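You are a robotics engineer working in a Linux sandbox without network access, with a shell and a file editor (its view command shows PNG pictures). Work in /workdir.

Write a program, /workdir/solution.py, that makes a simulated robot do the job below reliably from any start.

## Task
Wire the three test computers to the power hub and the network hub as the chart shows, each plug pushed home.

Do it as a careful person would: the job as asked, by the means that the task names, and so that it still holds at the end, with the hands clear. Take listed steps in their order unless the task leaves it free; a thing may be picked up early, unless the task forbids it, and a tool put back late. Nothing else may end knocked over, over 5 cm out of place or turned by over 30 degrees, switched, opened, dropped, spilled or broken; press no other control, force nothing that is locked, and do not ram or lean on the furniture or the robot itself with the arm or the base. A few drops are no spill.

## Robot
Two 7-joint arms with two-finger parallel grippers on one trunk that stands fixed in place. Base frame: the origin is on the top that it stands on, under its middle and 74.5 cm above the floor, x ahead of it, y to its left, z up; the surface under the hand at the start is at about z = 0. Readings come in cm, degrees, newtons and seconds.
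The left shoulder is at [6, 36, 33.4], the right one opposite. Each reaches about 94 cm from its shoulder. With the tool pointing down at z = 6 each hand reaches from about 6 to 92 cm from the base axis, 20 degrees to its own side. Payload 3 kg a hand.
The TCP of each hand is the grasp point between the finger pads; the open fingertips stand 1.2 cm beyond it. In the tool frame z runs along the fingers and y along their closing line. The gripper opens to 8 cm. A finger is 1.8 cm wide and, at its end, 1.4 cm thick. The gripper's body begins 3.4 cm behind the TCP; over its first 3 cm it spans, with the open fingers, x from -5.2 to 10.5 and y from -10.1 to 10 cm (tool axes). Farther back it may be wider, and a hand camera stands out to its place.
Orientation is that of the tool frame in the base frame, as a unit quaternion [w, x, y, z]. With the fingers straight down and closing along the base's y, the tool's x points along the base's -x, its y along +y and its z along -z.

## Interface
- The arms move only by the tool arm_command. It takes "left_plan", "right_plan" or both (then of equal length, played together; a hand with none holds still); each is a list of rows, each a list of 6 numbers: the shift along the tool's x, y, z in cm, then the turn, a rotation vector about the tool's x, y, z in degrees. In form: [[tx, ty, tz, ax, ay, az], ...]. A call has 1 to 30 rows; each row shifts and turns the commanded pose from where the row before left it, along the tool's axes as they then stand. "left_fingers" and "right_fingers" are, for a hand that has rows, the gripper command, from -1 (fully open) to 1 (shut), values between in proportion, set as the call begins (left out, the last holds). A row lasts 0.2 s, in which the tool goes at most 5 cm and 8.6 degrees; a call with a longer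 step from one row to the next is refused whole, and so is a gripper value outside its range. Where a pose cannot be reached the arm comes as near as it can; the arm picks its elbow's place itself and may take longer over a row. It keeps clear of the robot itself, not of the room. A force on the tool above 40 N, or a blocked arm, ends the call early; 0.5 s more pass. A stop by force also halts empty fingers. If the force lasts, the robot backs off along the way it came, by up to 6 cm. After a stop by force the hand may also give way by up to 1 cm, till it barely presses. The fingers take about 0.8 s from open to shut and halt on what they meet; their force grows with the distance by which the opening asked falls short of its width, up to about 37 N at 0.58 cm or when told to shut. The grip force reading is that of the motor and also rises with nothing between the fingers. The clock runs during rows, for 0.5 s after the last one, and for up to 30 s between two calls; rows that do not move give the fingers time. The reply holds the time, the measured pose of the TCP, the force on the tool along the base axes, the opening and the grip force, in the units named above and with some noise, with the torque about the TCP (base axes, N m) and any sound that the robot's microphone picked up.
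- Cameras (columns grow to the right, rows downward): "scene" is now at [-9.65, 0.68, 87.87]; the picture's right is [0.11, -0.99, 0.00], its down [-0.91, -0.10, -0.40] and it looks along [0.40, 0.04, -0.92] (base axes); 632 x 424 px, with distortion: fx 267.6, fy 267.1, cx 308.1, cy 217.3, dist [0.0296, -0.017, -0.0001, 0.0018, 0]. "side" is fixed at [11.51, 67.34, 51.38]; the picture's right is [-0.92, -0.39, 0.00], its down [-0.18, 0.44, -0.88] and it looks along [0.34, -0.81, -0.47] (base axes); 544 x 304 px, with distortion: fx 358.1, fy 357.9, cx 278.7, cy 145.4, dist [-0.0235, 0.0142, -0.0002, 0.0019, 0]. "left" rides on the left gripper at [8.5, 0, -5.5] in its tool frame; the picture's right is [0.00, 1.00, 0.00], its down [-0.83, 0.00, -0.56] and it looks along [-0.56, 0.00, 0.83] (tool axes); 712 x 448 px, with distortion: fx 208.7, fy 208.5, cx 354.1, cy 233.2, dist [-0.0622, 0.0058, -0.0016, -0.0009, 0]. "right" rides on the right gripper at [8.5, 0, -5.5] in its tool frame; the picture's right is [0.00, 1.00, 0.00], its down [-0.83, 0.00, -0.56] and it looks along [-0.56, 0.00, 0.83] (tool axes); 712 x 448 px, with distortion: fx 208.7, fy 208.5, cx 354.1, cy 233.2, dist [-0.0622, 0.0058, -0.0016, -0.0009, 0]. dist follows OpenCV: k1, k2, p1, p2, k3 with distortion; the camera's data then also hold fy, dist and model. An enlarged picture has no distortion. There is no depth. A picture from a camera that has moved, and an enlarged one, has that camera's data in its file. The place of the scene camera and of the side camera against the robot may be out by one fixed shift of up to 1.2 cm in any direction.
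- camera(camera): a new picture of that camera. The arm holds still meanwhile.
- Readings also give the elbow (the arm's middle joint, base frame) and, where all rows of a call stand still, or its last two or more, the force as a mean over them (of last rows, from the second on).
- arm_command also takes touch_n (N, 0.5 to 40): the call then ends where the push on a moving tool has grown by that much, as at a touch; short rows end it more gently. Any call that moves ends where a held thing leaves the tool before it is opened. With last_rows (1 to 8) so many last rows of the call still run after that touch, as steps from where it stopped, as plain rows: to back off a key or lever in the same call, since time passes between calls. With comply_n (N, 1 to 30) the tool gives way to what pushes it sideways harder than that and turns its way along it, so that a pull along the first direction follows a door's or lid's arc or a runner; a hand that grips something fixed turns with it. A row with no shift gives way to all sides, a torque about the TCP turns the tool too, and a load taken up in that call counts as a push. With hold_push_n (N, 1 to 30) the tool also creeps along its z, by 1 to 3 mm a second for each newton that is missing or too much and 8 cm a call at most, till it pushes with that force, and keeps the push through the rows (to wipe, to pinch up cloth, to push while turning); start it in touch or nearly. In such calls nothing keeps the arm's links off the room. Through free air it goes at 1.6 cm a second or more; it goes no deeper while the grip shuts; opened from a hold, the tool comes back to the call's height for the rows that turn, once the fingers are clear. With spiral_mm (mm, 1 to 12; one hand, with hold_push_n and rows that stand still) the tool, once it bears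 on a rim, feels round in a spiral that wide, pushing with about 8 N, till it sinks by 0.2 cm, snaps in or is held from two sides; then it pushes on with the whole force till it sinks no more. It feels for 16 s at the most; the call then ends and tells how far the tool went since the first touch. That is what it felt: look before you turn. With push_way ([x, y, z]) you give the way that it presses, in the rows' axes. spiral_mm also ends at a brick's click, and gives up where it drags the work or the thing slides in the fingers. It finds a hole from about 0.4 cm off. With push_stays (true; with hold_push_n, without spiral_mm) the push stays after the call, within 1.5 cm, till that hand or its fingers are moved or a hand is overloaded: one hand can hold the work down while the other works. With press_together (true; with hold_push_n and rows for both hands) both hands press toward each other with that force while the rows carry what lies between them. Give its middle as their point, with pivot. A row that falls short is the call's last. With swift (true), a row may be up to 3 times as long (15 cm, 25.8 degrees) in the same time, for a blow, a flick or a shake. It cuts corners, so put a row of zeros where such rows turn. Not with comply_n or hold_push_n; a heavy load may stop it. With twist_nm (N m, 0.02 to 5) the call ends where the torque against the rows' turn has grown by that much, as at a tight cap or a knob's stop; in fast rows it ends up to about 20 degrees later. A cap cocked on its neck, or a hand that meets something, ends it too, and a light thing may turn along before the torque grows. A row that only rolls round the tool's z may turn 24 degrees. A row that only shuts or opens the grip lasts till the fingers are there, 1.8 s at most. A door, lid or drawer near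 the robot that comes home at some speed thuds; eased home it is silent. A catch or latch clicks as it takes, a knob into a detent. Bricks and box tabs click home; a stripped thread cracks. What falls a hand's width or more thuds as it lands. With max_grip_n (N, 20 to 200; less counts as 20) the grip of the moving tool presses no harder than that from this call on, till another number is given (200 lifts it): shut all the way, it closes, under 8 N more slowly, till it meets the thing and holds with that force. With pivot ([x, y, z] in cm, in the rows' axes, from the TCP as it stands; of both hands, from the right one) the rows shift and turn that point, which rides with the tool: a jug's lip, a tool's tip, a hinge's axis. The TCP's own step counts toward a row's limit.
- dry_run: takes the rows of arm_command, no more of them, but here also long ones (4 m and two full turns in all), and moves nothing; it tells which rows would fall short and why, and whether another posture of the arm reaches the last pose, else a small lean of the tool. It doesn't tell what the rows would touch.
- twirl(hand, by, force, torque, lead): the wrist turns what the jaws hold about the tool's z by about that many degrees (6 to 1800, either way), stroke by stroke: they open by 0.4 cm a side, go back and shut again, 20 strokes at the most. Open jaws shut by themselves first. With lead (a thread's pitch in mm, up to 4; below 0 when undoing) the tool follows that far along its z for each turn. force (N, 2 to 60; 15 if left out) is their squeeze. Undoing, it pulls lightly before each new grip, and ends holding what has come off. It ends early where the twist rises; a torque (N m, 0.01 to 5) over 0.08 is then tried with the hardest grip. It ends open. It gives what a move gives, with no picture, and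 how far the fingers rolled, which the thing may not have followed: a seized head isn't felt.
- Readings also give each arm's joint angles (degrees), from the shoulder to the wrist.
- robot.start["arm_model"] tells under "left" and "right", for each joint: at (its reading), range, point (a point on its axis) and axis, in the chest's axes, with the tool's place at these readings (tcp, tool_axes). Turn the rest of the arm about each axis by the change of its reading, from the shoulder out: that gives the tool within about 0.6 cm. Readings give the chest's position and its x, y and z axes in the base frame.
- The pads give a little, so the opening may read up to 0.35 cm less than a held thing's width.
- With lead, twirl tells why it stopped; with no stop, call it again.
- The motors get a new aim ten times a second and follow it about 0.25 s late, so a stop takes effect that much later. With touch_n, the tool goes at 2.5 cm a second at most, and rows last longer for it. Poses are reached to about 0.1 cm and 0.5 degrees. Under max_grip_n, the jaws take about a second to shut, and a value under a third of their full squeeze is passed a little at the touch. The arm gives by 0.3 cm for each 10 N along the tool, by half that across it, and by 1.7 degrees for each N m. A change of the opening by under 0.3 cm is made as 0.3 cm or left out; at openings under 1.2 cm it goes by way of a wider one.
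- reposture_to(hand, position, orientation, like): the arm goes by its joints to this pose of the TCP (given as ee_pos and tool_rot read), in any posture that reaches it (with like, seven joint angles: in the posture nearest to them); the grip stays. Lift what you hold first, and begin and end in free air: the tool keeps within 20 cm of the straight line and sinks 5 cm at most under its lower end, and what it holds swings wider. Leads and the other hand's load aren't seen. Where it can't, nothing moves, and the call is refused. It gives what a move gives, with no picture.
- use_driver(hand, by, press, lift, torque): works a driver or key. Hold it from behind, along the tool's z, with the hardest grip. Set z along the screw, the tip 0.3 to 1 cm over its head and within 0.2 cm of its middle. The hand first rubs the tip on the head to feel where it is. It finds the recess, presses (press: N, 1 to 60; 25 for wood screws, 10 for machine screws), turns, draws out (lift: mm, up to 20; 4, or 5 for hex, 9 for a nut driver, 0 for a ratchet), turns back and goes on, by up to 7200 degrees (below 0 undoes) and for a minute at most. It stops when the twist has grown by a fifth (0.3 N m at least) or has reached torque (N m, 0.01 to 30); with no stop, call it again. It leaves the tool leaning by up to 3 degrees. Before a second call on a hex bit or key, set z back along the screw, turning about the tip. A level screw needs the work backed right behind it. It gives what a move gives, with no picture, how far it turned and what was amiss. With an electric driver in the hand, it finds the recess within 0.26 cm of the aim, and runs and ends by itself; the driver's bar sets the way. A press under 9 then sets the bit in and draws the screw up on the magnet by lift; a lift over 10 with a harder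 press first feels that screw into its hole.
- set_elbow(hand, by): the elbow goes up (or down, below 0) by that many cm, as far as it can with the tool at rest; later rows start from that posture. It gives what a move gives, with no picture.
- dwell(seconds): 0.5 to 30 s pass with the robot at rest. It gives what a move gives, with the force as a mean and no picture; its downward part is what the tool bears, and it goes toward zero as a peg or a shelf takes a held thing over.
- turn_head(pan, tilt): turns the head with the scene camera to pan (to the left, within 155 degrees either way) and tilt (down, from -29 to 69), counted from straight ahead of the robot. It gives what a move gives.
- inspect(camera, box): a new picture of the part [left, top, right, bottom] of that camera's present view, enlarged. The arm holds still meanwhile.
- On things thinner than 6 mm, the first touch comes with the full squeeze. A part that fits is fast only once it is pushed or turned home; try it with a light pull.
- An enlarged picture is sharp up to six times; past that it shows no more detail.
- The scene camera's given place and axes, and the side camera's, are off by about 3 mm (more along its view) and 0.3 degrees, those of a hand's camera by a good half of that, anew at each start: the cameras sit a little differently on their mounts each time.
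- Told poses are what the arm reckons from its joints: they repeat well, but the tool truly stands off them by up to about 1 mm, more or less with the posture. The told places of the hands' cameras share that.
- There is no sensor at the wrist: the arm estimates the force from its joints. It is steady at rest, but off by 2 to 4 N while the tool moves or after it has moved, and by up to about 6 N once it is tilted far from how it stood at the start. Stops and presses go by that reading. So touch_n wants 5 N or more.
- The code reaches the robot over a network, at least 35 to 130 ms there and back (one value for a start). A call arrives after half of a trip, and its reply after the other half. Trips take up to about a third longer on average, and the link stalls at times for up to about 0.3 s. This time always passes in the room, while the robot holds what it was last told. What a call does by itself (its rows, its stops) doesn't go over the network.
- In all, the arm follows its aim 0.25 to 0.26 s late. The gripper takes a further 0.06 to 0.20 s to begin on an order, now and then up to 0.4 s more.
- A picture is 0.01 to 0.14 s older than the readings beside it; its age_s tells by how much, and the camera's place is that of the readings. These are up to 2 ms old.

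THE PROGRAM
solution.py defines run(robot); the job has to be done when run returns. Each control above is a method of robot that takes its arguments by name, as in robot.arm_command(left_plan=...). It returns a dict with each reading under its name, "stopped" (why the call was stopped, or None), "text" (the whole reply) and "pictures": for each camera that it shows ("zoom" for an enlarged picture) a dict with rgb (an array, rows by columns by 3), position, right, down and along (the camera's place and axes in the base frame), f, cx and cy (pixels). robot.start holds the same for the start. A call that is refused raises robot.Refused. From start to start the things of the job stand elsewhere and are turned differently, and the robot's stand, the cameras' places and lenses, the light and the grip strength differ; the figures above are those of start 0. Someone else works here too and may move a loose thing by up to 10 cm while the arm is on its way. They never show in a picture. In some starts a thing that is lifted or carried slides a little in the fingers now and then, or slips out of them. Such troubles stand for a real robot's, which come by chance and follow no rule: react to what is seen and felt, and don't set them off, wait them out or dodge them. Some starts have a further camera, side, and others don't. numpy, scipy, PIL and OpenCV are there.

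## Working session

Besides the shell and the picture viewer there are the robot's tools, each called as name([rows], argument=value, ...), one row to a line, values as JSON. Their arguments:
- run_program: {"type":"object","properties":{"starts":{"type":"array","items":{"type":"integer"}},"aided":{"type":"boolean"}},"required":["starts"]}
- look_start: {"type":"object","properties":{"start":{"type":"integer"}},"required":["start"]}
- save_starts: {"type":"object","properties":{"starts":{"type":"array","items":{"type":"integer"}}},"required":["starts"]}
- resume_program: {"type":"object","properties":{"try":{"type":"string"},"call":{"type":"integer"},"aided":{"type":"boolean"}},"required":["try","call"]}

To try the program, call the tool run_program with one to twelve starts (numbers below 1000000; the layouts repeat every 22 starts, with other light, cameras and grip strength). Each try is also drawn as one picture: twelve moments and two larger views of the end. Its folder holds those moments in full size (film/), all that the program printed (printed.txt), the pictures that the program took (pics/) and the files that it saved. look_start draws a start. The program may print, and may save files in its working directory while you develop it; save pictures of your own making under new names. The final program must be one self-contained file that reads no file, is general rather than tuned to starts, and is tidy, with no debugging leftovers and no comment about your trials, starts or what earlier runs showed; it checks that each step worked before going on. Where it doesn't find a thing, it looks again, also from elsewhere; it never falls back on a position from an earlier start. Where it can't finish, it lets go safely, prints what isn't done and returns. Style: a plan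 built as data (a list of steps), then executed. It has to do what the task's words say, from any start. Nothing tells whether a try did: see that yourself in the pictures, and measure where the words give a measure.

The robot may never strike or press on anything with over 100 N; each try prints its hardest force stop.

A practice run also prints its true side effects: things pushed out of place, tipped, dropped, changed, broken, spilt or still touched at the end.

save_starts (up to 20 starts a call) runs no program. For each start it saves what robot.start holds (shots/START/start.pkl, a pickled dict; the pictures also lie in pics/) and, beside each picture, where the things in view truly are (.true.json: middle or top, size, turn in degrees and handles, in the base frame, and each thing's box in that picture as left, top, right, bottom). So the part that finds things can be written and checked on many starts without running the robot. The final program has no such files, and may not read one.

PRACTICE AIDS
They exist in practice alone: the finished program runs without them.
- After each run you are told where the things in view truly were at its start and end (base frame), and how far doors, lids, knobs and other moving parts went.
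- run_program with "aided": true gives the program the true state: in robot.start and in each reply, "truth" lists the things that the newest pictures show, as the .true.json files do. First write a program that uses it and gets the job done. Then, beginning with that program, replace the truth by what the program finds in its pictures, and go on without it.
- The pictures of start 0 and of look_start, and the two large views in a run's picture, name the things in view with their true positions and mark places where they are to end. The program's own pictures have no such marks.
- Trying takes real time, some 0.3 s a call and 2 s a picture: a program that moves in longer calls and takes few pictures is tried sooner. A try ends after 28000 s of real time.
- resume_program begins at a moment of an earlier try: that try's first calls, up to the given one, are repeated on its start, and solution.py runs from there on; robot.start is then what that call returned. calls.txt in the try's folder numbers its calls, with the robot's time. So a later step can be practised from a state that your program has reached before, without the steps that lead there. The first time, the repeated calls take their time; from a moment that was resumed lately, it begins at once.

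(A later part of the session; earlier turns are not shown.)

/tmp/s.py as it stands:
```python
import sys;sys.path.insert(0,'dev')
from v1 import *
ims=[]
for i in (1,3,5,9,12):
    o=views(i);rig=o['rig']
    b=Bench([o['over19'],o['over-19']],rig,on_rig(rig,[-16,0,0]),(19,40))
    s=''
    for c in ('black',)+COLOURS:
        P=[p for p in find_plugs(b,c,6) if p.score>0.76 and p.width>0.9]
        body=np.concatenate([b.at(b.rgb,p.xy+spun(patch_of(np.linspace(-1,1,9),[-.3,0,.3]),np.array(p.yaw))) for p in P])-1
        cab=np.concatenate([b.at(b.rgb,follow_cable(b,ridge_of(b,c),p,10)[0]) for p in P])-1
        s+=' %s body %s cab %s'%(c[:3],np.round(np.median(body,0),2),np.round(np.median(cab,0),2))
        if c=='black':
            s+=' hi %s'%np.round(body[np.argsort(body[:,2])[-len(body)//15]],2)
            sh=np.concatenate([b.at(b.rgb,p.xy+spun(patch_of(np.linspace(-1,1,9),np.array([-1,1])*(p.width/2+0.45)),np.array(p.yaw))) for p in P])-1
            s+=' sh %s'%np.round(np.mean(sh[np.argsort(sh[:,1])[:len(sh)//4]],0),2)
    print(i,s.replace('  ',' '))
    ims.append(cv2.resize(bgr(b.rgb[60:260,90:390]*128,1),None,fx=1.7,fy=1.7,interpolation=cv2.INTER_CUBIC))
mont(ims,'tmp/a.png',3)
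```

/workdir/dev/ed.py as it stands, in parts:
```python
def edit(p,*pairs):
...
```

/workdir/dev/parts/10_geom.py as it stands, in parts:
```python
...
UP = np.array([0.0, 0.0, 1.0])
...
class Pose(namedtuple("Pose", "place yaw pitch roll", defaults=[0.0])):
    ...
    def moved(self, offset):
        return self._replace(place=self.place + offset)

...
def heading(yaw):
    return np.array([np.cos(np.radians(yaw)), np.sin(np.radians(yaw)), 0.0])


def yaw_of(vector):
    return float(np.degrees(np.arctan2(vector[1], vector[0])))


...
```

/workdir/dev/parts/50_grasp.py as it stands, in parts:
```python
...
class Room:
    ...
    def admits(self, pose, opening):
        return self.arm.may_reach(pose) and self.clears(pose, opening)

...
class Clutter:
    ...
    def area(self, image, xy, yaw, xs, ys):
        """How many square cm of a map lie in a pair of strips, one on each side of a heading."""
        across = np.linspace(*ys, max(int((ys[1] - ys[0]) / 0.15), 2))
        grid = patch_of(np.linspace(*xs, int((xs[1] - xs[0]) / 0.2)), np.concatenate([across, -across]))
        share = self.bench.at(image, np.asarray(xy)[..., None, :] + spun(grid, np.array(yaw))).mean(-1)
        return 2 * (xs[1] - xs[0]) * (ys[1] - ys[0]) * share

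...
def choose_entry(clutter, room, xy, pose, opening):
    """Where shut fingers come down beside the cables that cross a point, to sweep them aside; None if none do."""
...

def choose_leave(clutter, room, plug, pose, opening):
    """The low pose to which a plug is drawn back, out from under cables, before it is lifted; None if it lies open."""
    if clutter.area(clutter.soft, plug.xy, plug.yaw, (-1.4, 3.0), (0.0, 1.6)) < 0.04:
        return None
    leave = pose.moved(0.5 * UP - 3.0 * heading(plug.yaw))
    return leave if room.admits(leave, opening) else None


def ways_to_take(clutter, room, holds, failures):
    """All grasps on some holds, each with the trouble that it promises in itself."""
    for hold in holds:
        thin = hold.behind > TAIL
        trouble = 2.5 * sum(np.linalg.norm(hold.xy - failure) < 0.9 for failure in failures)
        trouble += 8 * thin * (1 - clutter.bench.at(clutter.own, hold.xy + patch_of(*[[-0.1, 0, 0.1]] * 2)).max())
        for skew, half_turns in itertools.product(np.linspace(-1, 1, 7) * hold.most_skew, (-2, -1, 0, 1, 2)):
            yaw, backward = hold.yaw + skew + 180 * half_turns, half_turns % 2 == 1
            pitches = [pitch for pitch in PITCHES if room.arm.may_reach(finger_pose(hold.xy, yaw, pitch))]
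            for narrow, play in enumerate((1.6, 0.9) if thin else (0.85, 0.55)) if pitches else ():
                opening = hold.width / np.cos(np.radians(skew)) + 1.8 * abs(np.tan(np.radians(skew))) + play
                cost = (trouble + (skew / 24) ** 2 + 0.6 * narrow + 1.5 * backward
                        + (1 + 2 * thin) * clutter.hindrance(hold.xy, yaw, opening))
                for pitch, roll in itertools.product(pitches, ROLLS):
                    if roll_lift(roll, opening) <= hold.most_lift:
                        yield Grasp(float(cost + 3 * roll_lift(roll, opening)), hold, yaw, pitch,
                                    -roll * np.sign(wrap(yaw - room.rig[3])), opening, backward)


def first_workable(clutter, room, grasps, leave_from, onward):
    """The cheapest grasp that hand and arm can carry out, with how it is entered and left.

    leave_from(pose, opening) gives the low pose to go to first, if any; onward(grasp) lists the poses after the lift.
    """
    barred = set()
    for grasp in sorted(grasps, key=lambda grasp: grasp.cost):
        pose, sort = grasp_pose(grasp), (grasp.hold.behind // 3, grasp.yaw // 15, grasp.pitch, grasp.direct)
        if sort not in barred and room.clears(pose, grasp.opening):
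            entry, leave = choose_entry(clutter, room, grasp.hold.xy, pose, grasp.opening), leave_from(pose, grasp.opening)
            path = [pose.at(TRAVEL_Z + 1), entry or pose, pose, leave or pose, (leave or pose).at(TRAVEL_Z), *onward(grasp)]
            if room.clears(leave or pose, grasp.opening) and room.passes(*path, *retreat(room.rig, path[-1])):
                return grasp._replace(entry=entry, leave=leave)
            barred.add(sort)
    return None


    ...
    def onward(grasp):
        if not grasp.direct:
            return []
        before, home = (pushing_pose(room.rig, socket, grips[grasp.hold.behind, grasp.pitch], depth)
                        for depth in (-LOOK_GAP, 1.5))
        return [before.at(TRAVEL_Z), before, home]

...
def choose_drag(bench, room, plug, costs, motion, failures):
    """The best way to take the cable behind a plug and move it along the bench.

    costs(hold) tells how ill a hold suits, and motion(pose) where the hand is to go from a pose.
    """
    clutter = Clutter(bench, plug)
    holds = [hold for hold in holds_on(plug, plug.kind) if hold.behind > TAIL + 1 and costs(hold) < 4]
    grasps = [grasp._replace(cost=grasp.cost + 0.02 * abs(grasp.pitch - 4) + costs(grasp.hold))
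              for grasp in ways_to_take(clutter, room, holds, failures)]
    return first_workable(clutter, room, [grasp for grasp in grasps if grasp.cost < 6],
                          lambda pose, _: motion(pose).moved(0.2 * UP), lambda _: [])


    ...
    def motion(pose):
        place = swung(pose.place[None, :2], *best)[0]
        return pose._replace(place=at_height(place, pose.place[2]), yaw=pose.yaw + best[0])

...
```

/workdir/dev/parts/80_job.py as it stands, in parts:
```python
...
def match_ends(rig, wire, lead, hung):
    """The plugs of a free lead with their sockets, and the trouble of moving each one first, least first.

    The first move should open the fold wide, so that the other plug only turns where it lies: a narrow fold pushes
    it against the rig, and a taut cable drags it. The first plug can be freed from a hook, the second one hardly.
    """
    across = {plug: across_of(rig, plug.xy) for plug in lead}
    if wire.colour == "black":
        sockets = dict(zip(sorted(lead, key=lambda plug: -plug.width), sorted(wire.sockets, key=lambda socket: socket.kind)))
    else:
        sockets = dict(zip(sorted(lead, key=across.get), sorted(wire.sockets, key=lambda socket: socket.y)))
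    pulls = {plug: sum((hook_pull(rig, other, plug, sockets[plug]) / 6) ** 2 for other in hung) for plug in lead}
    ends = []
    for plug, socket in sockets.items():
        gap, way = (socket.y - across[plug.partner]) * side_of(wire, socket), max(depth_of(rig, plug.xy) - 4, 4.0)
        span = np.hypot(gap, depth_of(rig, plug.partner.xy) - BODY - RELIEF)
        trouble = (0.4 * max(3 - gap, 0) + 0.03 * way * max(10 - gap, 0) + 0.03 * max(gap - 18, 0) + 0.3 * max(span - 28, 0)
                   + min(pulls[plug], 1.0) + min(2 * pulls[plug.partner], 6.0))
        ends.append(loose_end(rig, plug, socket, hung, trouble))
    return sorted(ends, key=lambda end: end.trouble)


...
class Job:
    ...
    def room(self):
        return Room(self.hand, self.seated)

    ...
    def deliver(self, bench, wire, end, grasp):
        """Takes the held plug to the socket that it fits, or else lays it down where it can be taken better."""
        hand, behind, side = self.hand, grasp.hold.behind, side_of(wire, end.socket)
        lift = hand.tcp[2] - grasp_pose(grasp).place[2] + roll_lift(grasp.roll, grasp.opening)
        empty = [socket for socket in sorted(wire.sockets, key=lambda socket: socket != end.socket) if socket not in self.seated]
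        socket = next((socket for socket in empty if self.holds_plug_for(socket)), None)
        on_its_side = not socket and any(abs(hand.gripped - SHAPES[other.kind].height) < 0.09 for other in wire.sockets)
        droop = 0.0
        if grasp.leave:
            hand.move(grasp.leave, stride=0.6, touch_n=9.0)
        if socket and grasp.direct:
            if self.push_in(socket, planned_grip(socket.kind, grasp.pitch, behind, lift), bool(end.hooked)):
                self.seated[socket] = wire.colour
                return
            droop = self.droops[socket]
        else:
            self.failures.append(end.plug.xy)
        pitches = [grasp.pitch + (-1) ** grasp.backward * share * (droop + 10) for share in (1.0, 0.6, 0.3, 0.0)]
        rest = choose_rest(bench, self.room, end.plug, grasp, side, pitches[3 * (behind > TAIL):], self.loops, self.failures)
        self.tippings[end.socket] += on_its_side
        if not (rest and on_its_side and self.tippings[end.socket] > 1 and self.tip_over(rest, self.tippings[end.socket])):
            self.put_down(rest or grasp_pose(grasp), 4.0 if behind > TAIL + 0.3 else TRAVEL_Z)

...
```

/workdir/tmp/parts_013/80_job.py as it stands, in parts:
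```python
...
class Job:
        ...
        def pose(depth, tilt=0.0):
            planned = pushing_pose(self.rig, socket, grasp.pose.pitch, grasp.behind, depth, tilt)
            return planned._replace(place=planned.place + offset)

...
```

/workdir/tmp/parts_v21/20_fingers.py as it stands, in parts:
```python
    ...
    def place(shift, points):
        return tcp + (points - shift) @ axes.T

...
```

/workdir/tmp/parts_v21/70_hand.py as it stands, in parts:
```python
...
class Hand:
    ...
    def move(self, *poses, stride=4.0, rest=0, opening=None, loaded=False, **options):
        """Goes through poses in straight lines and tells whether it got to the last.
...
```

```bash
cd /workdir; cat dev/harness.py 2>/dev/null | head -150; cat dev/s.py; cat tmp/t9.py; cat dev/f.py; cat dev/q.py
```

```text
# ---- development harness
import pickle,time as _time
_LOG=open('log.txt','w');_N=[0];_S={'t':0,'truth':None,'n':0,'h':'right','q':{}}
def _f(x):
    if isinstance(x,Plug): return '<%s %s %s y%.0f s%.2f w%.2f%s>'%(x.colour,x.kind,np.round(x.xy,1),x.yaw,x.score,x.width,' @'+x.socket.name if x.socket else '')
    if isinstance(x,Grasp): p=grasp_pose(x);return 'G(%s y%.0f p%.0f r%.0f o%.1f b%.1f%s%s c%.1f)'%(np.round(p.place,1),*p[1:],x.opening,x.hold.behind,' back' if x.backward else '',' direct' if x.direct else '',x.cost)+(' in'+str(np.round((x.entry.place-p.place)[:2],1)) if x.entry else '')+(' leave' if x.leave else '')
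    if isinstance(x,Pose): return 'P(%s y%.0f p%.0f r%.0f)'%(np.round(x.place,1),*x[1:])
    if isinstance(x,Socket): return x.name
    if isinstance(x,Hand): return x.name
    if isinstance(x,End): return 'E(%s %s t%.1f %s)'%(_f(x.plug),x.socket.name,x.trouble,_f(x.hooked))
    if isinstance(x,Wire): return x.sockets[0].name+'-'+x.sockets[1].name
    if isinstance(x,Bench): return 'B%02d'%x.n
    if isinstance(x,(tuple,list)): return '('+' '.join(map(_f,x))+')'
    if isinstance(x,np.ndarray): return np.array2string(np.round(x,2),suppress_small=True)
    if isinstance(x,float): return '%.2f'%x
    return str(x)
def log(*a): print(*map(_f,a),file=_LOG,flush=True)
class Spy:
    def __init__(s,r): s.r=r;s.start=r.start;s.Refused=r.Refused;s.n=0
    def __getattr__(s,n):
        def f(**k):
            o=getattr(s.r,n)(**k);s.n+=1;_S['n']=s.n
            h=_S['h']='left' if 'left_plan' in k or 'left' in (k.get('hand'),k.get('camera')) else 'right'
            if 'truth' in o: _S['truth']=o['truth']
            if h+'_wrist_force' not in o: return o
            _S['force']=o[h+'_wrist_force'];_S['torque']=o[h+'_ft_torque'];_S['t']=o['t'];p=np.array(o[h+'_ee_pos'])
            st=o.get('stopped')
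            if st and not (o.get('heard')=='snap' and 'as was asked' in st): log('      stop#%d'%s.n,st.split('): ')[-1][:60].replace('the force on the tool changed by as much as was asked; the c','touch'),p)
            if 'spiral_mm' in k: log('      spiral#%d'%s.n,p)
            if o.get('heard'): log('      heard#%d'%s.n,o['heard'],p)
            if o['right_elbow'][1]<-44: log('      elbow',o['right_elbow'])
            return o
        return f
def _wrap(owner,name,args=lambda a:(),after=lambda a,r:(r,)):
    fn=getattr(owner,name) if owner else globals()[name]
    def g(*a,**k):
        r=fn(*a,**k);log('  #%d'%_S['n'],name,*args(a),'->',*after(a,r));return r
    setattr(owner,name,g) if owner else globals().__setitem__(name,g)
_bi=Bench.__init__
def _keep(views): return [{**v.__dict__,'rgb':cv2.imencode('.png',v.rgb.astype(np.uint8))[1]} for v in views]
def _init(s,views,rig,middle,half,step=0.1):
    _bi(s,views,rig,middle,half,step);_N[0]+=1;s.n=_N[0]
    pickle.dump((_keep(views),rig,middle,half,step,_S['truth']),open('b%02d.pkl'%s.n,'wb'))
Bench.__init__=_init
_wrap(Job,'calibrate',lambda a:a[1:],lambda a,r:(r,a[1].rig,a[1].shift))
_wrap(Job,'plan_wiring')
_ce=Job.choose_end
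def _ce2(s,*a):
    r=_ce(s,*a);log('  #%d'%_S['n'],*(('chosen',r[1],r[2],r[0].socket,s.hand) if r else ('choose_end -> None',)))
    if r and _S['truth']:
        T=[t for t in _S['truth'] if 'plug' in t['name'] and np.linalg.norm(np.array(t['centre'][:2])-r[1].xy)<1.2]
        if T: log('      truth',{k:v for k,v in T[0].items() if k not in('name','box','corners')})
    return r
Job.choose_end=_ce2
_mv=Hand.move
def _mv2(s,*poses,**k):
    q=s.arm.follow(s.joints,[s.aim,*poses])[-1];r=_mv(s,*poses,**k)
    e=np.linalg.norm(s.arm.frames(q)[2][3]-s.arm.frames(s.joints)[2][3])
    if not s.stopped and (e>3 or not r): log('      jump#%d'%_S['n'],r,e,np.round(q),np.round(s.joints),poses[-1])
    return r
Hand.move=_mv2
_sh=sits_home
def sits_home(view,rig,socket):
    r=_sh(view,rig,socket);_N[0]+=1;log('      seat',_N[0],socket,r)
    pickle.dump((_keep([view]),rig,socket.name),open('s%02d.pkl'%_N[0],'wb'));return r
_mg=measure_grip
def measure_grip(views,kind,planned):
    r=_mg(views,kind,planned);_N[0]+=1
    pickle.dump((_keep(views),kind,planned,r),open('g%02d.pkl'%_N[0],'wb'))
    log('      grip' if r is planned else '      regrip',_N[0],planned,None if r is None else r-planned);return r
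_pu=Job.pick_up
def _pu2(s,*a):
    k=len(s.seated);_S['idle']=_S.get('idle',0)+1 if k<=_S.get('best',-1) else 0;_S['best']=max(k,_S.get('best',-1))
    if _S['idle']>(5 if k else 8) or _S['t']>900: log('ABORT');raise SystemExit
    return _pu(s,*a)
Job.pick_up=_pu2
_wrap(Job,'tip_over',lambda a:a[1:])
_wrap(Job,'press_home',lambda a:a[1:])
_wrap(Job,'check_seats',lambda a:a[1:],lambda a,r:(len(a[0].seated),))
_wrap(Job,'loose_leads',lambda a:a[1:])
_wrap(Job,'look_closely')
_wrap(Job,'loose_ends')
_wrap(None,'choose_grasp',lambda a:(a[0],'L' if a[1].arm.side>0 else 'R'))
_wrap(None,'still_there',lambda a:a[:1])
_sf=Hand.set_fingers
def _sf2(s,o):
    _sf(s,o)
    if o==0: _S['w']=_S.get('w',[])+[s.gripped]
Hand.set_fingers=_sf2
_wrap(Job,'pick_up',after=lambda a,r:(r,_S.pop('w',[]),a[0].hand.tcp[2]-grasp_pose(a[2]).place[2]))
_sq=Job.square_up
def _sq2(s,*a):
    r=_sq(s,*a)
    if 'w' in _S: log('      squared',_S.pop('w'),r.roll)
    return r
Job.square_up=_sq2
_wrap(None,'choose_draw',lambda a:(a[0],'L' if a[1].arm.side>0 else 'R',a[2],a[3]))
_wrap(None,'choose_swing',lambda a:(a[0],'L' if a[1].arm.side>0 else 'R',a[2]),lambda a,r:(r,r and r.leave))
_wrap(None,'choose_fetch',lambda a:(a[0],'L' if a[1].arm.side>0 else 'R',a[2]),lambda a,r:(r,r and r.leave))
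_wrap(Job,'put_down',lambda a:a[1:],lambda a,r:())
_wrap(Job,'push_in',lambda a:a[1:2])
_wrap(Job,'connect',lambda a:a[1:2],lambda a,r:(r,'t=%.0f cpu=%.0f'%(_S['t'],_time.process_time()),'\n'))
_run=run
def run(robot):
    try: _run(Spy(robot))
    except SystemExit: print('aborted')
import sys,re,glob
for pat in sys.argv[1:]:
  for d in sorted(glob.glob(f'/workdir/runs/{pat}*')):
    L=open(d+'/log.txt').read().split('\n');print('==',d.split('/')[-1],open(d+'/printed.txt').read().strip()[-200:].replace('\n',' '))
    n={'in':0,'sweep':0,'roll':0,'spiral':0};look='';t='';stops=[];sp=0
    for l in L:
        s=re.sub(r'\s+',' ',l.strip()).replace('[ ','[').replace(' ]',']')
        if 'chosen' in s: look=s.split('chosen ')[1];stops=[];sp=0
        if 'touch [' in s: stops.append(s.split('touch ')[1].split()[-1].rstrip(']'))
        if 'pick_up' in s: n['sweep']+=' in[' in look;n['roll']+=not re.search(' r-?0 ',look)
        if 'spiral#' in s: n['spiral']+=1;sp+=1;continue
        if 'push_in' in s and 'True' in s:
            n['in']+=1
            if sp: print(' ',s.split()[0],'spirals',sp,'|',look)
        if 'connect' in s: t=s.split('-> ')[1]
        if re.search('pick_up -> False|put_down|push_in.*False|unroll',s): print(' ',s[:70],*stops[-1:],'|',look)
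        elif re.search(r'pop|blocked|limit|connect.*False|press_home|elbow|jump|regrip|squared|seat.*False|tip_over|ABORT|None\)|thud|error|choose_end -> None|calibrate.*False|left the',s) and 'plan_wiring' not in s: print(' ',s[:170])
    print('  ',n,t)
import sys;sys.path.insert(0,'/workdir/dev')
from f import *
import glob
def rn(l): return glob.glob(f'/workdir/runs/02[23]_start{66+l}')[0].split('/')[-1]
for l in map(int,sys.argv[1:]):
    b=bench(rn(l),1);j=job_for(rn(l),b.rig);L=j.free_leads(b)
    Y=lambda l:across_of(b.rig,middle_of(l))
    L.sort(key=lambda x:-Y(x));nm={x:(x[0].colour[:3] if x[0].colour!='black' else 'K%d'%(i+1)) for i,x in enumerate(L)}
    out=[]
    for x in L:
        d=min(depth_of(b.rig,p.xy) for p in x)
        if d<NEAREST:
            s=way_back(b,x);g=None
            if s is not None:
                g=[choose_draw(b,Room(h,{},[j.lookout(h)]),p,s,[]) for h in j.hands for p in x];g=[q.cost for q in g if q]
            out.append('%s d%.1f %s %s'%(nm[x],d,None if s is None else np.round(s[:2],1),g and '%.1f'%min(g)))
    t=time.process_time();o=order_wires(b,j.wires,L,[])
    print(l,' '.join(nm[min(L,key=lambda x:np.linalg.norm(middle_of(x)-n))]+('>'+w.sockets[0].name[-1] if w.colour=='black' else '') for w,n in o),'%.1f'%(time.process_time()-t),'|',' ; '.join(out))
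import sys,re,time;sys.path.insert(0,'/workdir/dev')
from b import *
class FR:
    def __init__(s,i): s.start=pickle.load(open(f'/workdir/shots/{i%22}/start.pkl','rb'))
def job_for(run,rig,seated=()):
    j=Job(FR(int(run.split('start')[1])));j.seated={SOCKETS[n]:c for n,c in seated}
    S=SOCKETS;j.wires=[Wire(c,(S[a],S[b])) for c,a,b in (('black','POWER 1','red 5 V'),('black','POWER 2','yellow 5 V'),('black','POWER 3','blue 5 V'),('red','red NET','NETWORK 1'),('yellow','yellow NET','NETWORK 2'),('blue','blue NET','NETWORK 3'))]
    for h in j.hands:
        h.rig=rig;p=j.lookout(h);q=h.arm.follow(h.joints,[h.aim,p,p,p])[-1]
        q=np.array(h.arm.upright(p,q));q=h.arm.follow(q,[p]*8)[-1];h.joints=q;h.aim=p
    j.hand=j.hands[1];return j
def G(x):
    if not x: return None
    p=grasp_pose(x);return 'G(%s y%.0f p%.0f r%.0f o%.1f b%.1f%s%s c%.1f)'%(np.round(p.place,1),*p[1:],x.opening,x.hold.behind,' back' if x.backward else '',' direct' if x.direct else '',x.cost)+(' in' if x.entry else '')+(' leave' if x.leave else '')
import sys,re;sys.path.insert(0,'/workdir/dev')
from b import *
# montage of the surveys of a run: q.py run first count [every]
run=sys.argv[1];first=int(sys.argv[2]);count=int(sys.argv[3])
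L=open(f'/workdir/runs/{run}/log.txt').read().split('\n')
S=[];cur=None
for l in L:
    m=re.search(r'#(\d+) loose_leads B(\d+)',l)
    if m and (not S or S[-1][0]!=int(m[2])): S.append([int(m[2]),'#'+m[1],None])
    m=re.search(r'chosen <(\w+) \w+ \[\s*([-\d.]+)\s+([-\d.]+)\s*\] y(\S+).*G\(.* b(\S+)',l)
    if m and S: S[-1][2]=(float(m[2]),float(m[3]));S[-1][1]+=' b'+m[5]
    for k,t in (('pick_up -> False',' miss'),('put_down',' put'),('pop',' POP')):
        if k in l and S and 'seats' not in l: S[-1][1]+=t
    m=re.search(r'push_in (.*) -> (\w)',l)
    if m: S[-1][1]+=' '+m[1].replace('NETWORK','N').replace('POWER','P')+('' if m[2]=='T' else ' FAIL')
ims=[]
for n,t,xy in S[first:first+count]:
    b=bench(run,n);rgb=b.rgb.copy()
    im=np.clip(rgb*np.array([95,125,150]),0,255).astype(np.uint8)[...,::-1].copy();im[~b.seen]=30
    if xy: cv2.circle(im,tuple(b.pixels(np.array(xy)).astype(int)),26,(0,255,0),1,cv2.LINE_AA)
    im=cv2.resize(im[25:335,90:770],None,fx=.68,fy=.68,interpolation=cv2.INTER_AREA)
    cv2.putText(im,f'B{n} {t}',(4,im.shape[0]-6),0,0.45,(255,255,255),1,cv2.LINE_AA);ims.append(im)
mont(ims,'/workdir/tmp/a.png',3);print(len(S))
```

```bash
cd /workdir; nproc; grep -v "choose_grasp\|loose_leads" runs/026*/log.txt | cut -c1-220 | sed -n 1,140p
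```

```text
2
  #9 calibrate right -> True [ 45.47 -12.08   4.12  -0.03] [-0.08  0.1   0.19]
  #19 calibrate left -> True [ 45.41 -11.97   4.11  -0.05] [-0.08  0.02  0.05]
  #21 check_seats -> 0
  #24 choose_draw B01 L <red patch [ 40.5 -27.6] y10 s1.00 w1.45> [-4.13  0.55 -0.  ] -> G([ 23.5 -27.1   1.5] y-106 p20 r-0 o2.0 b19.3 c0.8) leave
  #24 choose_draw B01 L <red patch [ 39.7 -23.1] y10 s1.00 w1.41> [-4.13  0.55 -0.  ] -> G([ 35.2 -23.9   1.4] y10 p4 r0 o2.0 b4.3 c1.5) leave
  #26 still_there B02 -> True
  #29 pick_up -> True (0.30) -0.06
  #36 choose_draw B03 L <blue patch [ 38.7 -18.6] y16 s1.00 w1.56> [-2.31  0.   -0.  ] -> G([ 22.  -20.3   1.4] y-90 p4 r-0 o2.0 b18.3 c0.0) leave
  #38 still_there B04 -> True
  #41 pick_up -> True (0.36) 0.09
  #48 plan_wiring -> ((blue NET-NETWORK 3 [ 35.09 -17.  ]) (POWER 3-blue 5 V [37.91 -7.35]) (POWER 2-yellow 5 V [37.29  2.16]) (POWER 1-red 5 V [34.78 13.04]) (red NET-NETWORK 1 [ 36.15 -25.22]) (yellow NET-NETWORK 2 [ 3
  #50 loose_ends -> (E(<blue patch [ 36.1 -19.5] y15 s1.00 w1.46> NETWORK 3 t0.0 ()) E(<blue patch [ 34.1 -14.5] y7 s1.00 w1.48> blue NET t4.8 ()))
  #52 look_closely -> (B07 <blue patch [ 34.2 -14.4] y8 s1.00 w1.50>)
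  #52 chosen <blue patch [ 34.2 -14.4] y8 s1.00 w1.50> G([ 34.  -14.4   1.4] y8 p4 r0 o2.3 b0.0 direct c0.0) blue NET left
  #54 still_there B08 -> True
  #57 pick_up -> True (1.37) 0.07
      regrip 9 [ 0.22 -0.85  4.  ] [ 0.18 -0.19  0.23]
      heard#66 snap [ 43.86 -21.8    5.12]
  #69 push_in blue NET -> True
  #73 loose_ends -> (E(<blue patch [ 37.1 -20.1] y28 s0.77 w1.64> NETWORK 3 t0.0 ()))
  #75 look_closely -> (B11 <blue patch [ 36.6 -20.1] y31 s0.82 w1.70>)
  #75 chosen <blue patch [ 36.6 -20.1] y31 s0.82 w1.70> G([ 31.7 -22.7   1.4] y21 p4 r0 o2.0 b5.3 c6.7) in[ 1.4 -2. ] leave NETWORK 3 left
  #77 still_there B12 -> True
  #83 pick_up -> True (0.39) 0.02
  #89 put_down P([ 26.2 -26.4   1.4] y-40 p4 r0) 4.00 ->
  #93 loose_ends -> (E(<blue patch [ 30.8 -26.7] y-31 s1.00 w1.45> NETWORK 3 t0.0 ()))
  #95 look_closely -> (B14 <blue patch [ 30.8 -26.6] y-31 s1.00 w1.40>)
  #95 chosen <blue patch [ 30.8 -26.6] y-31 s1.00 w1.40> G([ 25.6 -22.2   1.4] y-67 p4 r-0 o2.0 b6.8 c5.2) leave NETWORK 3 left
  #97 still_there B15 -> True
  #100 pick_up -> True (0.37) 0.01
  #106 put_down P([ 24.8 -21.5   1.4] y-20 p4 r0) 4.00 ->
  #109 loose_ends -> (E(<blue patch [ 31.4 -23.9] y-10 s1.00 w1.52> NETWORK 3 t0.0 ()))
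  #113 look_closely -> (B17 <blue patch [ 31.5 -23.9] y-9 s1.00 w1.45>)
  #113 chosen <blue patch [ 31.5 -23.9] y-9 s1.00 w1.45> G([ 31.  -23.8   1.5] y-9 p-16 r-0 o2.3 b0.7 direct c0.8) NETWORK 3 right
  #115 still_there B18 -> True
  #118 pick_up -> True (1.37) 0.03
      grip 19 [  0.58  -0.94 -16.  ] [0. 0. 0.]
      heard#127 snap [ 43.49 -33.64   5.09]
  #130 push_in NETWORK 3 -> True
  #130 connect blue NET-NETWORK 3 -> True t=232 cpu=39 

  #134 loose_ends -> (E(<black flat [37.6 -5. ] y8 s0.89 w1.51> POWER 3 t0.0 ()) E(<black round [38.3 -9.5] y8 s0.90 w1.07> blue 5 V t0.0 ()))
  #136 look_closely -> (B21 <black flat [37.8 -5.1] y7 s0.91 w1.60>)
  #136 chosen <black flat [37.8 -5.1] y7 s0.91 w1.60> G([37.6 -5.1  1.4] y7 p4 r0 o2.4 b0.0 direct c0.0) POWER 3 right
  #138 still_there B22 -> True
  #141 pick_up -> True (1.58) 0.06
      regrip 23 [ 0.22 -0.99  4.  ] [ 0.06 -0.25 -1.09]
      heard#150 snap [44.2   2.69  5.23]
  #153 push_in POWER 3 -> True
  #156 loose_ends -> (E(<black round [38.9 -8.9] y-35 s0.89 w0.96> blue 5 V t0.0 ()))
  #158 look_closely -> (B25 <black round [39.  -8.9] y-36 s0.99 w1.10>)
  #158 chosen <black round [39.  -8.9] y-36 s0.99 w1.10> G([38.7 -8.8  1.5] y-28 p12 r-0 o2.2 b0.0 direct c0.3) blue 5 V right
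  #160 still_there B26 -> True
  #163 pick_up -> True (1.07) -0.07
      regrip 27 [ 0.35 -0.86 12.  ] [ 0.31 -0.13 -0.97]
      heard#172 snap [ 43.76 -18.27   5.06]
  #175 push_in blue 5 V -> True
  #175 connect POWER 3-blue 5 V -> True t=306 cpu=50 

  #178 loose_ends -> (E(<black round [38.   0.1] y22 s0.92 w1.03> yellow 5 V t0.0 ()) E(<black flat [36.5  4.4] y20 s0.90 w1.47> POWER 2 t0.6 ()))
  #180 look_closely -> (B29 <black round [38.1  0. ] y21 s0.88 w1.14>)
  #180 chosen <black round [38.1  0. ] y21 s0.88 w1.14> G([37.7 -0.1  1.5] y21 p12 r0 o2.0 b0.0 direct c0.7) in[ 0.3 -0.8] leave yellow 5 V right
  #182 still_there B30 -> True
      stop#187 touch [37.83 -0.01  2.48]
  #188 pick_up -> False () 5.85
  #191 loose_ends -> (E(<black round [38.   0.5] y21 s0.90 w1.07> yellow 5 V t0.0 ()) E(<black flat [36.5  4.4] y21 s0.92 w1.42> POWER 2 t0.7 ()))
  #193 look_closely -> (B32 <black flat [36.5  4.3] y19 s0.90 w1.65>)
  #193 chosen <black flat [36.5  4.3] y19 s0.90 w1.65> G([36.3  4.3  1.4] y11 p4 r0 o2.8 b0.0 direct c0.1) POWER 2 right
  #195 still_there B33 -> True
  #198 pick_up -> True (1.58) 0.03
      grip 34 [ 0.22 -0.96  4.  ] [0. 0. 0.]
      heard#207 snap [44.1   6.17  5.18]
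  #210 push_in POWER 2 -> True
  #213 loose_ends -> (E(<black round [39.5  0.6] y-18 s0.79 w0.91> yellow 5 V t0.0 ()))
  #217 look_closely -> (B36 <black round [39.3  0.6] y-20 s0.81 w1.10>)
  #217 chosen <black round [39.3  0.6] y-20 s0.81 w1.10> G([38.2  0.9  1.5] y4 p12 r0 o2.6 b0.7 direct c2.9) in[ 0.1 -1.2] leave yellow 5 V left
  #219 still_there B37 -> True
  #225 pick_up -> True (1.07) 0.05
      stop#226 touch [36.49  1.58  1.89]
      heard#226 pop [36.49  1.58  1.89]
      regrip 38 [ 1.05 -0.98 12.  ] [ 0.36 -0.16 -0.97]
      heard#235 snap [ 42.97 -10.19   5.23]
  #238 push_in yellow 5 V -> True
  #238 connect POWER 2-yellow 5 V -> True t=412 cpu=65 

      seat 39 POWER 3 False
      seat 40 POWER 2 True
      seat 41 yellow 5 V True
      seat 42 blue NET True
      seat 43 blue 5 V True
      seat 44 NETWORK 3 True
  #256 press_home POWER 3 -> None
  #256 check_seats -> 5
  #256 connect POWER 1-red 5 V -> False t=444 cpu=66 

      seat 45 POWER 2 True
      seat 46 yellow 5 V True
      seat 47 blue NET True
      seat 48 blue 5 V True
      seat 49 NETWORK 3 True
  #265 check_seats -> 5
  #269 plan_wiring -> ((POWER 3-blue 5 V None) (POWER 1-red 5 V [34.79 13.19]) (red NET-NETWORK 1 [ 33.36 -27.63]) (yellow NET-NETWORK 2 [ 33.13 -37.32]))
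  #271 loose_ends -> (E(<black flat [38.1  3.2] y40 s0.92 w1.45> POWER 3 t0.0 ()))
  #273 look_closely -> (B52 <black flat [38.1  3. ] y40 s0.91 w1.65>)
  #273 chosen <black flat [38.1  3. ] y40 s0.91 w1.65> G([37.9  2.9  1.4] y32 p4 r0 o2.8 b0.0 direct c0.6) in[ 0. -0.] leave POWER 3 right
  #275 still_there B53 -> True
  #281 pick_up -> True (0.07 1.58) 0.03
      regrip 54 [ 0.22 -0.96  4.  ] [ 0.1  -0.09  2.87]
      heard#291 snap [44.08  2.74  5.1 ]
  #294 push_in POWER 3 -> True
  #294 connect POWER 3-blue 5 V -> True t=497 cpu=74 

  #298 loose_ends -> (E(<black round [35.8 11.1] y29 s0.94 w1.02> red 5 V t0.0 ()) E(<black flat [33.8 15.2] y29 s0.88 w1.51> POWER 1 t4.5 ()))
  #300 look_closely -> (B56 <black round [35.8 11. ] y27 s0.96 w1.15>)
  #300 chosen <black round [35.8 11. ] y27 s0.96 w1.15> G([35.5 10.9  1.5] y19 p12 r0 o2.3 b0.0 direct c0.3) red 5 V right
  #302 still_there B57 -> True
  #305 pick_up -> True (1.07) -0.06
      grip 58 [ 0.35 -0.87 12.  ] [0. 0. 0.]
      heard#314 snap [43.93 -2.29  5.05]
  #317 push_in red 5 V -> True
  #320 loose_ends -> (E(<black flat [34.5 15.1] y64 s0.96 w1.48> POWER 1 t0.0 ()))
  #322 look_closely -> (B60 <black flat [34.4 15. ] y64 s0.99 w1.60>)
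  #322 chosen <black flat [34.4 15. ] y64 s0.99 w1.60> G([34.3 14.8  1.4] y64 p4 r0 o2.4 b0.0 direct c0.0) POWER 1 right
  #324 still_there B61 -> True
  #327 pick_up -> True (1.58) 0.04
      grip 62 [ 0.22 -0.97  4.  ] [0. 0. 0.]
      heard#336 snap [44.09  9.56  5.19]
  #339 push_in POWER 1 -> True
  #339 connect POWER 1-red 5 V -> True t=573 cpu=83 

  #343 loose_ends -> (E(<red patch [ 31.4 -26.7] y-9 s0.85 w1.43> red NET t1.1 (blue NET-NETWORK 3)) E(<red patch [ 35.4 -28.5] y14 s1.00 w1.45> NETWORK 1 t9.0 ()))
  #343 choose_swing B63 R <red patch [ 31.4 -26.7] y-9 s0.85 w1.43> -> None None
  #343 choose_swing B63 L <red patch [ 31.4 -26.7] y-9 s0.85 w1.43> -> G([ 26.1 -25.8   1.5] y-4 p-10 r-0 o2.0 b5.3 c1.4) leave P([ 22.4 -23.4   1.7] y20 p-10 r-0)
  #347 still_there B64 -> True
  #350 pick_up -> True (0.31) -0.00
  #356 loose_ends -> (E(<red patch [ 27.7 -22. ] y13 s1.00 w1.40> red NET t0.1 ()) E(<red patch [ 35.4 -28.6] y15 s1.00 w1.45> NETWORK 1 t1.0 ()))
  #358 look_closely -> (B66 <red patch [ 27.8 -21.9] y13 s1.00 w1.45>)
  #358 chosen <red patch [ 27.8 -21.9] y13 s1.00 w1.45> G([ 27.6 -21.9   1.4] y13 p4 r0 o2.3 b0.0 direct c0.0) red NET left
  #360 still_there B67 -> True
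  #363 pick_up -> True (1.37) 0.04
```

```bash
cd /workdir; python dev/q.py $(basename runs/026*) 0 21; cat dev/b.py; cat dev/w.py
```

```text
21
import sys;sys.path.insert(0,'/workdir/dev')
from v1 import *
def bench(run,n):
    vs,rig,middle,half,step,truth=pickle.load(open(f'/workdir/runs/{run}/b{n:02d}.pkl','rb'))
    V=[]
    for e in vs:
        v=View.__new__(View);v.__dict__.update(e);v.rgb=cv2.imdecode(e['rgb'],1).astype(np.float32);V.append(v)
    b=Bench(V,rig,middle,half,step);b.views=V;b.truth=truth;return b
def tag(im,s):
    cv2.putText(im,str(s),(5,18),0,0.6,(0,255,255),2);return im
if __name__=='__main__':
    run=sys.argv[1];ims=[]
    for a in sys.argv[2:]:
        n=int(a.rstrip('m'));b=bench(run,n)
        if a.endswith('m'): ims.append(tag(show(b),a))
        else:
            for v in b.views: ims.append(tag(cv2.rotate(bgr(v),cv2.ROTATE_180),a))
    mont(ims,'/workdir/tmp/a.png',2)
import sys;sys.path.insert(0,'/workdir/dev')
from b import *
ims=[]
for n in sys.argv[2:]:
    b=bench(sys.argv[1],int(n))
    im=np.clip(b.rgb*np.array([95,125,150]),0,255).astype(np.uint8)[...,::-1].copy();im[~b.seen]=30
    if im.shape[1]>800: im=im[20:400,60:780]
    ims.append(tag(im.copy(),n))
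mont(ims,'/workdir/tmp/a.png',2)
```

View /workdir/tmp/a.png

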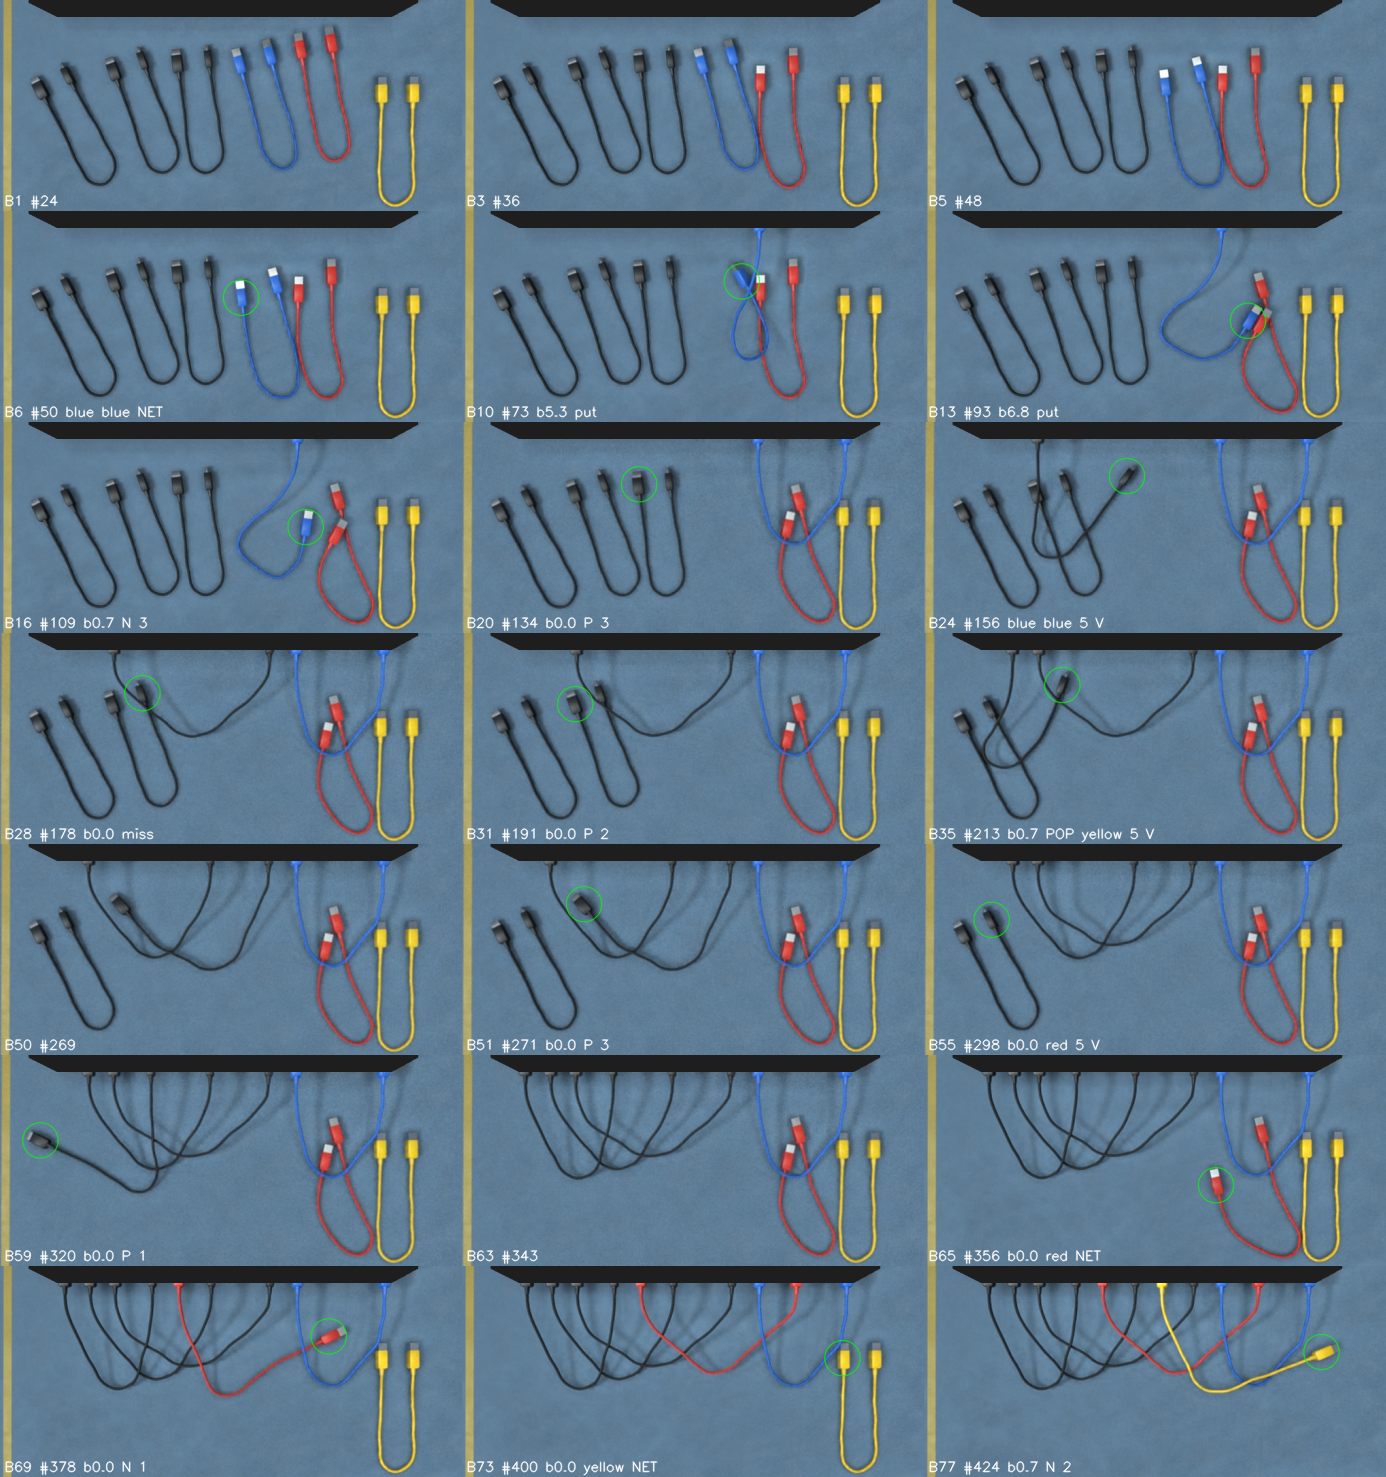

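```bash
cd /workdir; cp -r dev/parts tmp/parts_v22; cat > tmp/e.py <<'EOF'
from ed import edit
edit('parts/50_grasp.py',
(('def choose_leave(','def ways_to_take('),'''def choose_leave(clutter, room, plug, pose, entry, opening):
    """The low pose to which a plug is drawn back, out from under cables, before it is lifted.

    None if it lies open, or if the fingers would pull along a cable that crosses behind them.
    """
    leave = pose.moved(0.5 * UP - 3.0 * heading(plug.yaw))
    way = (leave.place - (entry or pose).place)[:2]
    covered = clutter.area(clutter.soft, plug.xy, plug.yaw, (-1.4, 3.0), (0.0, 1.6)) > 0.04
    barred = clutter.area(clutter.soft, leave.place[:2], yaw_of(way), (0.3 - np.linalg.norm(way), 0.9), (0.0, 1.0)) > 0.25
    return leave if covered and not barred and room.admits(leave, opening) else None


'''),
('    leave_from(pose, opening) gives the low pose to go to first, if any; onward(grasp) lists the poses after the lift.',
 '    leave_from(pose, entry, opening) gives the low pose to go to first, if any; onward(grasp) lists the later poses.'),
('''            entry, leave = choose_entry(clutter, room, grasp.hold.xy, pose, grasp.opening), leave_from(pose, grasp.opening)
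''','''            entry = choose_entry(clutter, room, grasp.hold.xy, pose, grasp.opening)
            leave = leave_from(pose, entry, grasp.opening)
'''),
('lambda pose, _: motion(pose)','lambda pose, *_: motion(pose)'),
)
edit('parts/80_job.py',
('hand.move(grasp.leave, stride=0.6, touch_n=9.0)','hand.move(grasp.leave, stride=0.5, touch_n=6.5)'),
('trouble = (0.4 * max(3 - gap, 0)','trouble = (0.7 * max(3 - gap, 0)'),
)
EOF
cd dev; PYTHONPATH=. python ../tmp/e.py; ./build.sh; cd ..; python tmp/t9.py $(seq 0 21); cat tmp/t3.py
```

```text
2079 solution.py
0 K2>1 blu K3>3 red yel K1>2 0.8 | K3 d6.5 [-2.5 -0. ] 0.5
1 red blu K3>3 K2>2 K1>1 yel 1.2 | K2 d4.0 [-5.  -1.6] 1.4 ; blu d6.8 [-2.2 -0.1] 0.0 ; red d5.4 [-3.6  0.3] 1.5
2 K2>1 blu K3>3 K1>2 red yel 0.8 | K1 d4.7 [-4.2 -3.5] 1.5 ; K2 d5.1 [-3.9 -0.7] 0.3 ; red d5.2 [-3.8  0.3] 0.0 ; yel d6.4 [-2.7  0.6] 1.5
3 blu K3>3 K2>2 red yel K1>1 1.0 | K1 d5.9 [-3.1 -0.8] 0.4 ; red d5.4 [-3.6  0.5] 0.4 ; yel d3.5 [-5.5  1.5] 1.5
4 K2>1 blu K3>3 K1>2 red yel 0.8 | K1 d3.7 [-5.2 -1.6] 1.5 ; K2 d4.1 [-4.9 -0.9] 0.0
5 K3>3 K2>2 K1>1 yel blu red 1.1 | K2 d5.7 [-3.3 -0.9] 1.5 ; blu d6.2 [-2.8  0.4] 0.4 ; yel d4.0 [-5.   1.3] 2.0
6 K3>2 red blu yel K2>3 K1>1 1.0 | blu d5.2 [-3.8 -0. ] 1.1
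7 red blu K3>3 K2>2 K1>1 yel 0.8 | K3 d4.8 [-4.2 -1.3] 0.0 ; blu d5.7 [-3.3 -0.1] 0.0
8 K2>2 K1>1 K3>3 red yel blu 0.8 | K1 d0.0 [-8.7 -7.3] 0.0 ; K3 d4.8 None None
9 K2>1 blu K3>3 K1>2 red yel 0.8 | K2 d5.9 [-3.1 -0.4] 0.0 ; red d6.7 [-2.3  0.3] 0.0 ; yel d6.4 [-2.6  0.7] 1.9
10 K2>1 K3>3 K1>2 blu red yel 0.9 | K1 d1.1 [-7.8 -2.5] 1.5 ; K2 d5.1 [-3.9 -0.7] 1.2 ; K3 d3.5 None None ; yel d0.7 [-8.4  1.9] 2.1
11 K3>3 K2>2 K1>1 red blu yel 1.1 | K1 d4.0 [-4.9 -1.5] 0.6
12 blu K3>3 K2>2 K1>1 red yel 1.0 | K3 d5.8 [-3.2 -0. ] 0.0 ; red d5.7 [-3.3  0.4] 1.8
13 blu K3>3 K2>2 K1>1 red yel 0.8 | K2 d6.6 [-2.3 -0.4] 0.0 ; blu d6.8 [-2.2 -0.1] 0.0 ; red d5.3 [-3.7  0.3] 0.7
14 K2>1 K3>3 K1>2 blu yel red 1.0 | K1 d2.6 [-6.4 -1.7] 1.5 ; K2 d6.7 [-2.3 -0.3] 0.0 ; yel d2.0 [-7.   1.9] 0.3
15 blu K3>3 red yel K2>2 K1>1 0.9 | K1 d-0.1 [-8.9 -5.7] 0.1 ; yel d4.2 [-4.8  1.1] 1.5
16 K2>1 red blu K3>3 K1>2 yel 1.0 | K1 d-2.2 [-11.2  -8.6] 0.0 ; blu d5.4 [-3.6 -0. ] 0.0
17 blu K3>3 red K2>2 K1>1 yel 0.8 | blu d6.2 [-2.8 -0. ] 0.0 ; yel d4.1 [-4.9  1.3] 1.5
18 blu K3>3 K2>2 K1>1 red yel 1.0 | K3 d4.4 [-4.5 -2.9] 0.8 ; blu d5.3 [-3.7  0.3] 0.2 ; yel d2.5 [-6.6  1.5] 2.3
19 K2>1 blu K3>3 K1>2 red yel 0.8 | K2 d6.5 [-2.5 -0.3] 0.1 ; yel d6.7 [-2.3  0.6] 1.5
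20 red blu K3>3 K2>2 K1>1 yel 1.0 | 
21 blu K3>3 red yel K2>2 K1>1 1.0 | K1 d6.4 [-2.5 -0.8] 0.7 ; blu d6.0 [-3.  -0.1] 0.2 ; red d6.2 [-2.8  0.2] 0.0
import sys;sys.path.insert(0,'/workdir/dev')
from b import *
import glob
def rn(l): return glob.glob(f'/workdir/runs/02[23]_start{66+l}')[0].split('/')[-1]
ims=[]
for l in map(int,sys.argv[1:]):
    b=bench(rn(l),1);rgb=b.rgb.copy()
    im=np.clip(rgb*np.array([95,125,150]),0,255).astype(np.uint8)[...,::-1].copy();im[~b.seen]=30
    out=[]
    for c,n in (('black',3),('blue',1),('red',1),('yellow',1)):
        L=find_leads(b,c,n,[],{})
        out.append(len(L))
        for a,p in L:
            for q in (a,p):
                cv2.circle(im,tuple(b.pixels(q.xy).astype(int)),3,(0,255,0) if q.kind!='flat' else (255,0,255),-1)
            cv2.line(im,tuple(b.pixels(a.xy).astype(int)),tuple(b.pixels(p.xy).astype(int)),(255,255,255),1,cv2.LINE_AA)
    print(l,out)
    im=im[20:400,60:780]
    cv2.putText(im,f'L{l}',(4,im.shape[0]-6),0,0.6,(255,255,255),1,cv2.LINE_AA);ims.append(im)
mont(ims,'/workdir/tmp/a.png',2)
```

```bash
cd /workdir; python tmp/t3.py 1 9 12 16 5 20 8 10
```

```text
1 [3, 1, 1, 1]
9 [3, 1, 1, 1]
12 [3, 1, 1, 1]
16 [3, 1, 1, 1]
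5 [3, 1, 1, 1]
20 [3, 1, 1, 1]
8 [3, 1, 1, 1]
10 [3, 1, 1, 1]
```

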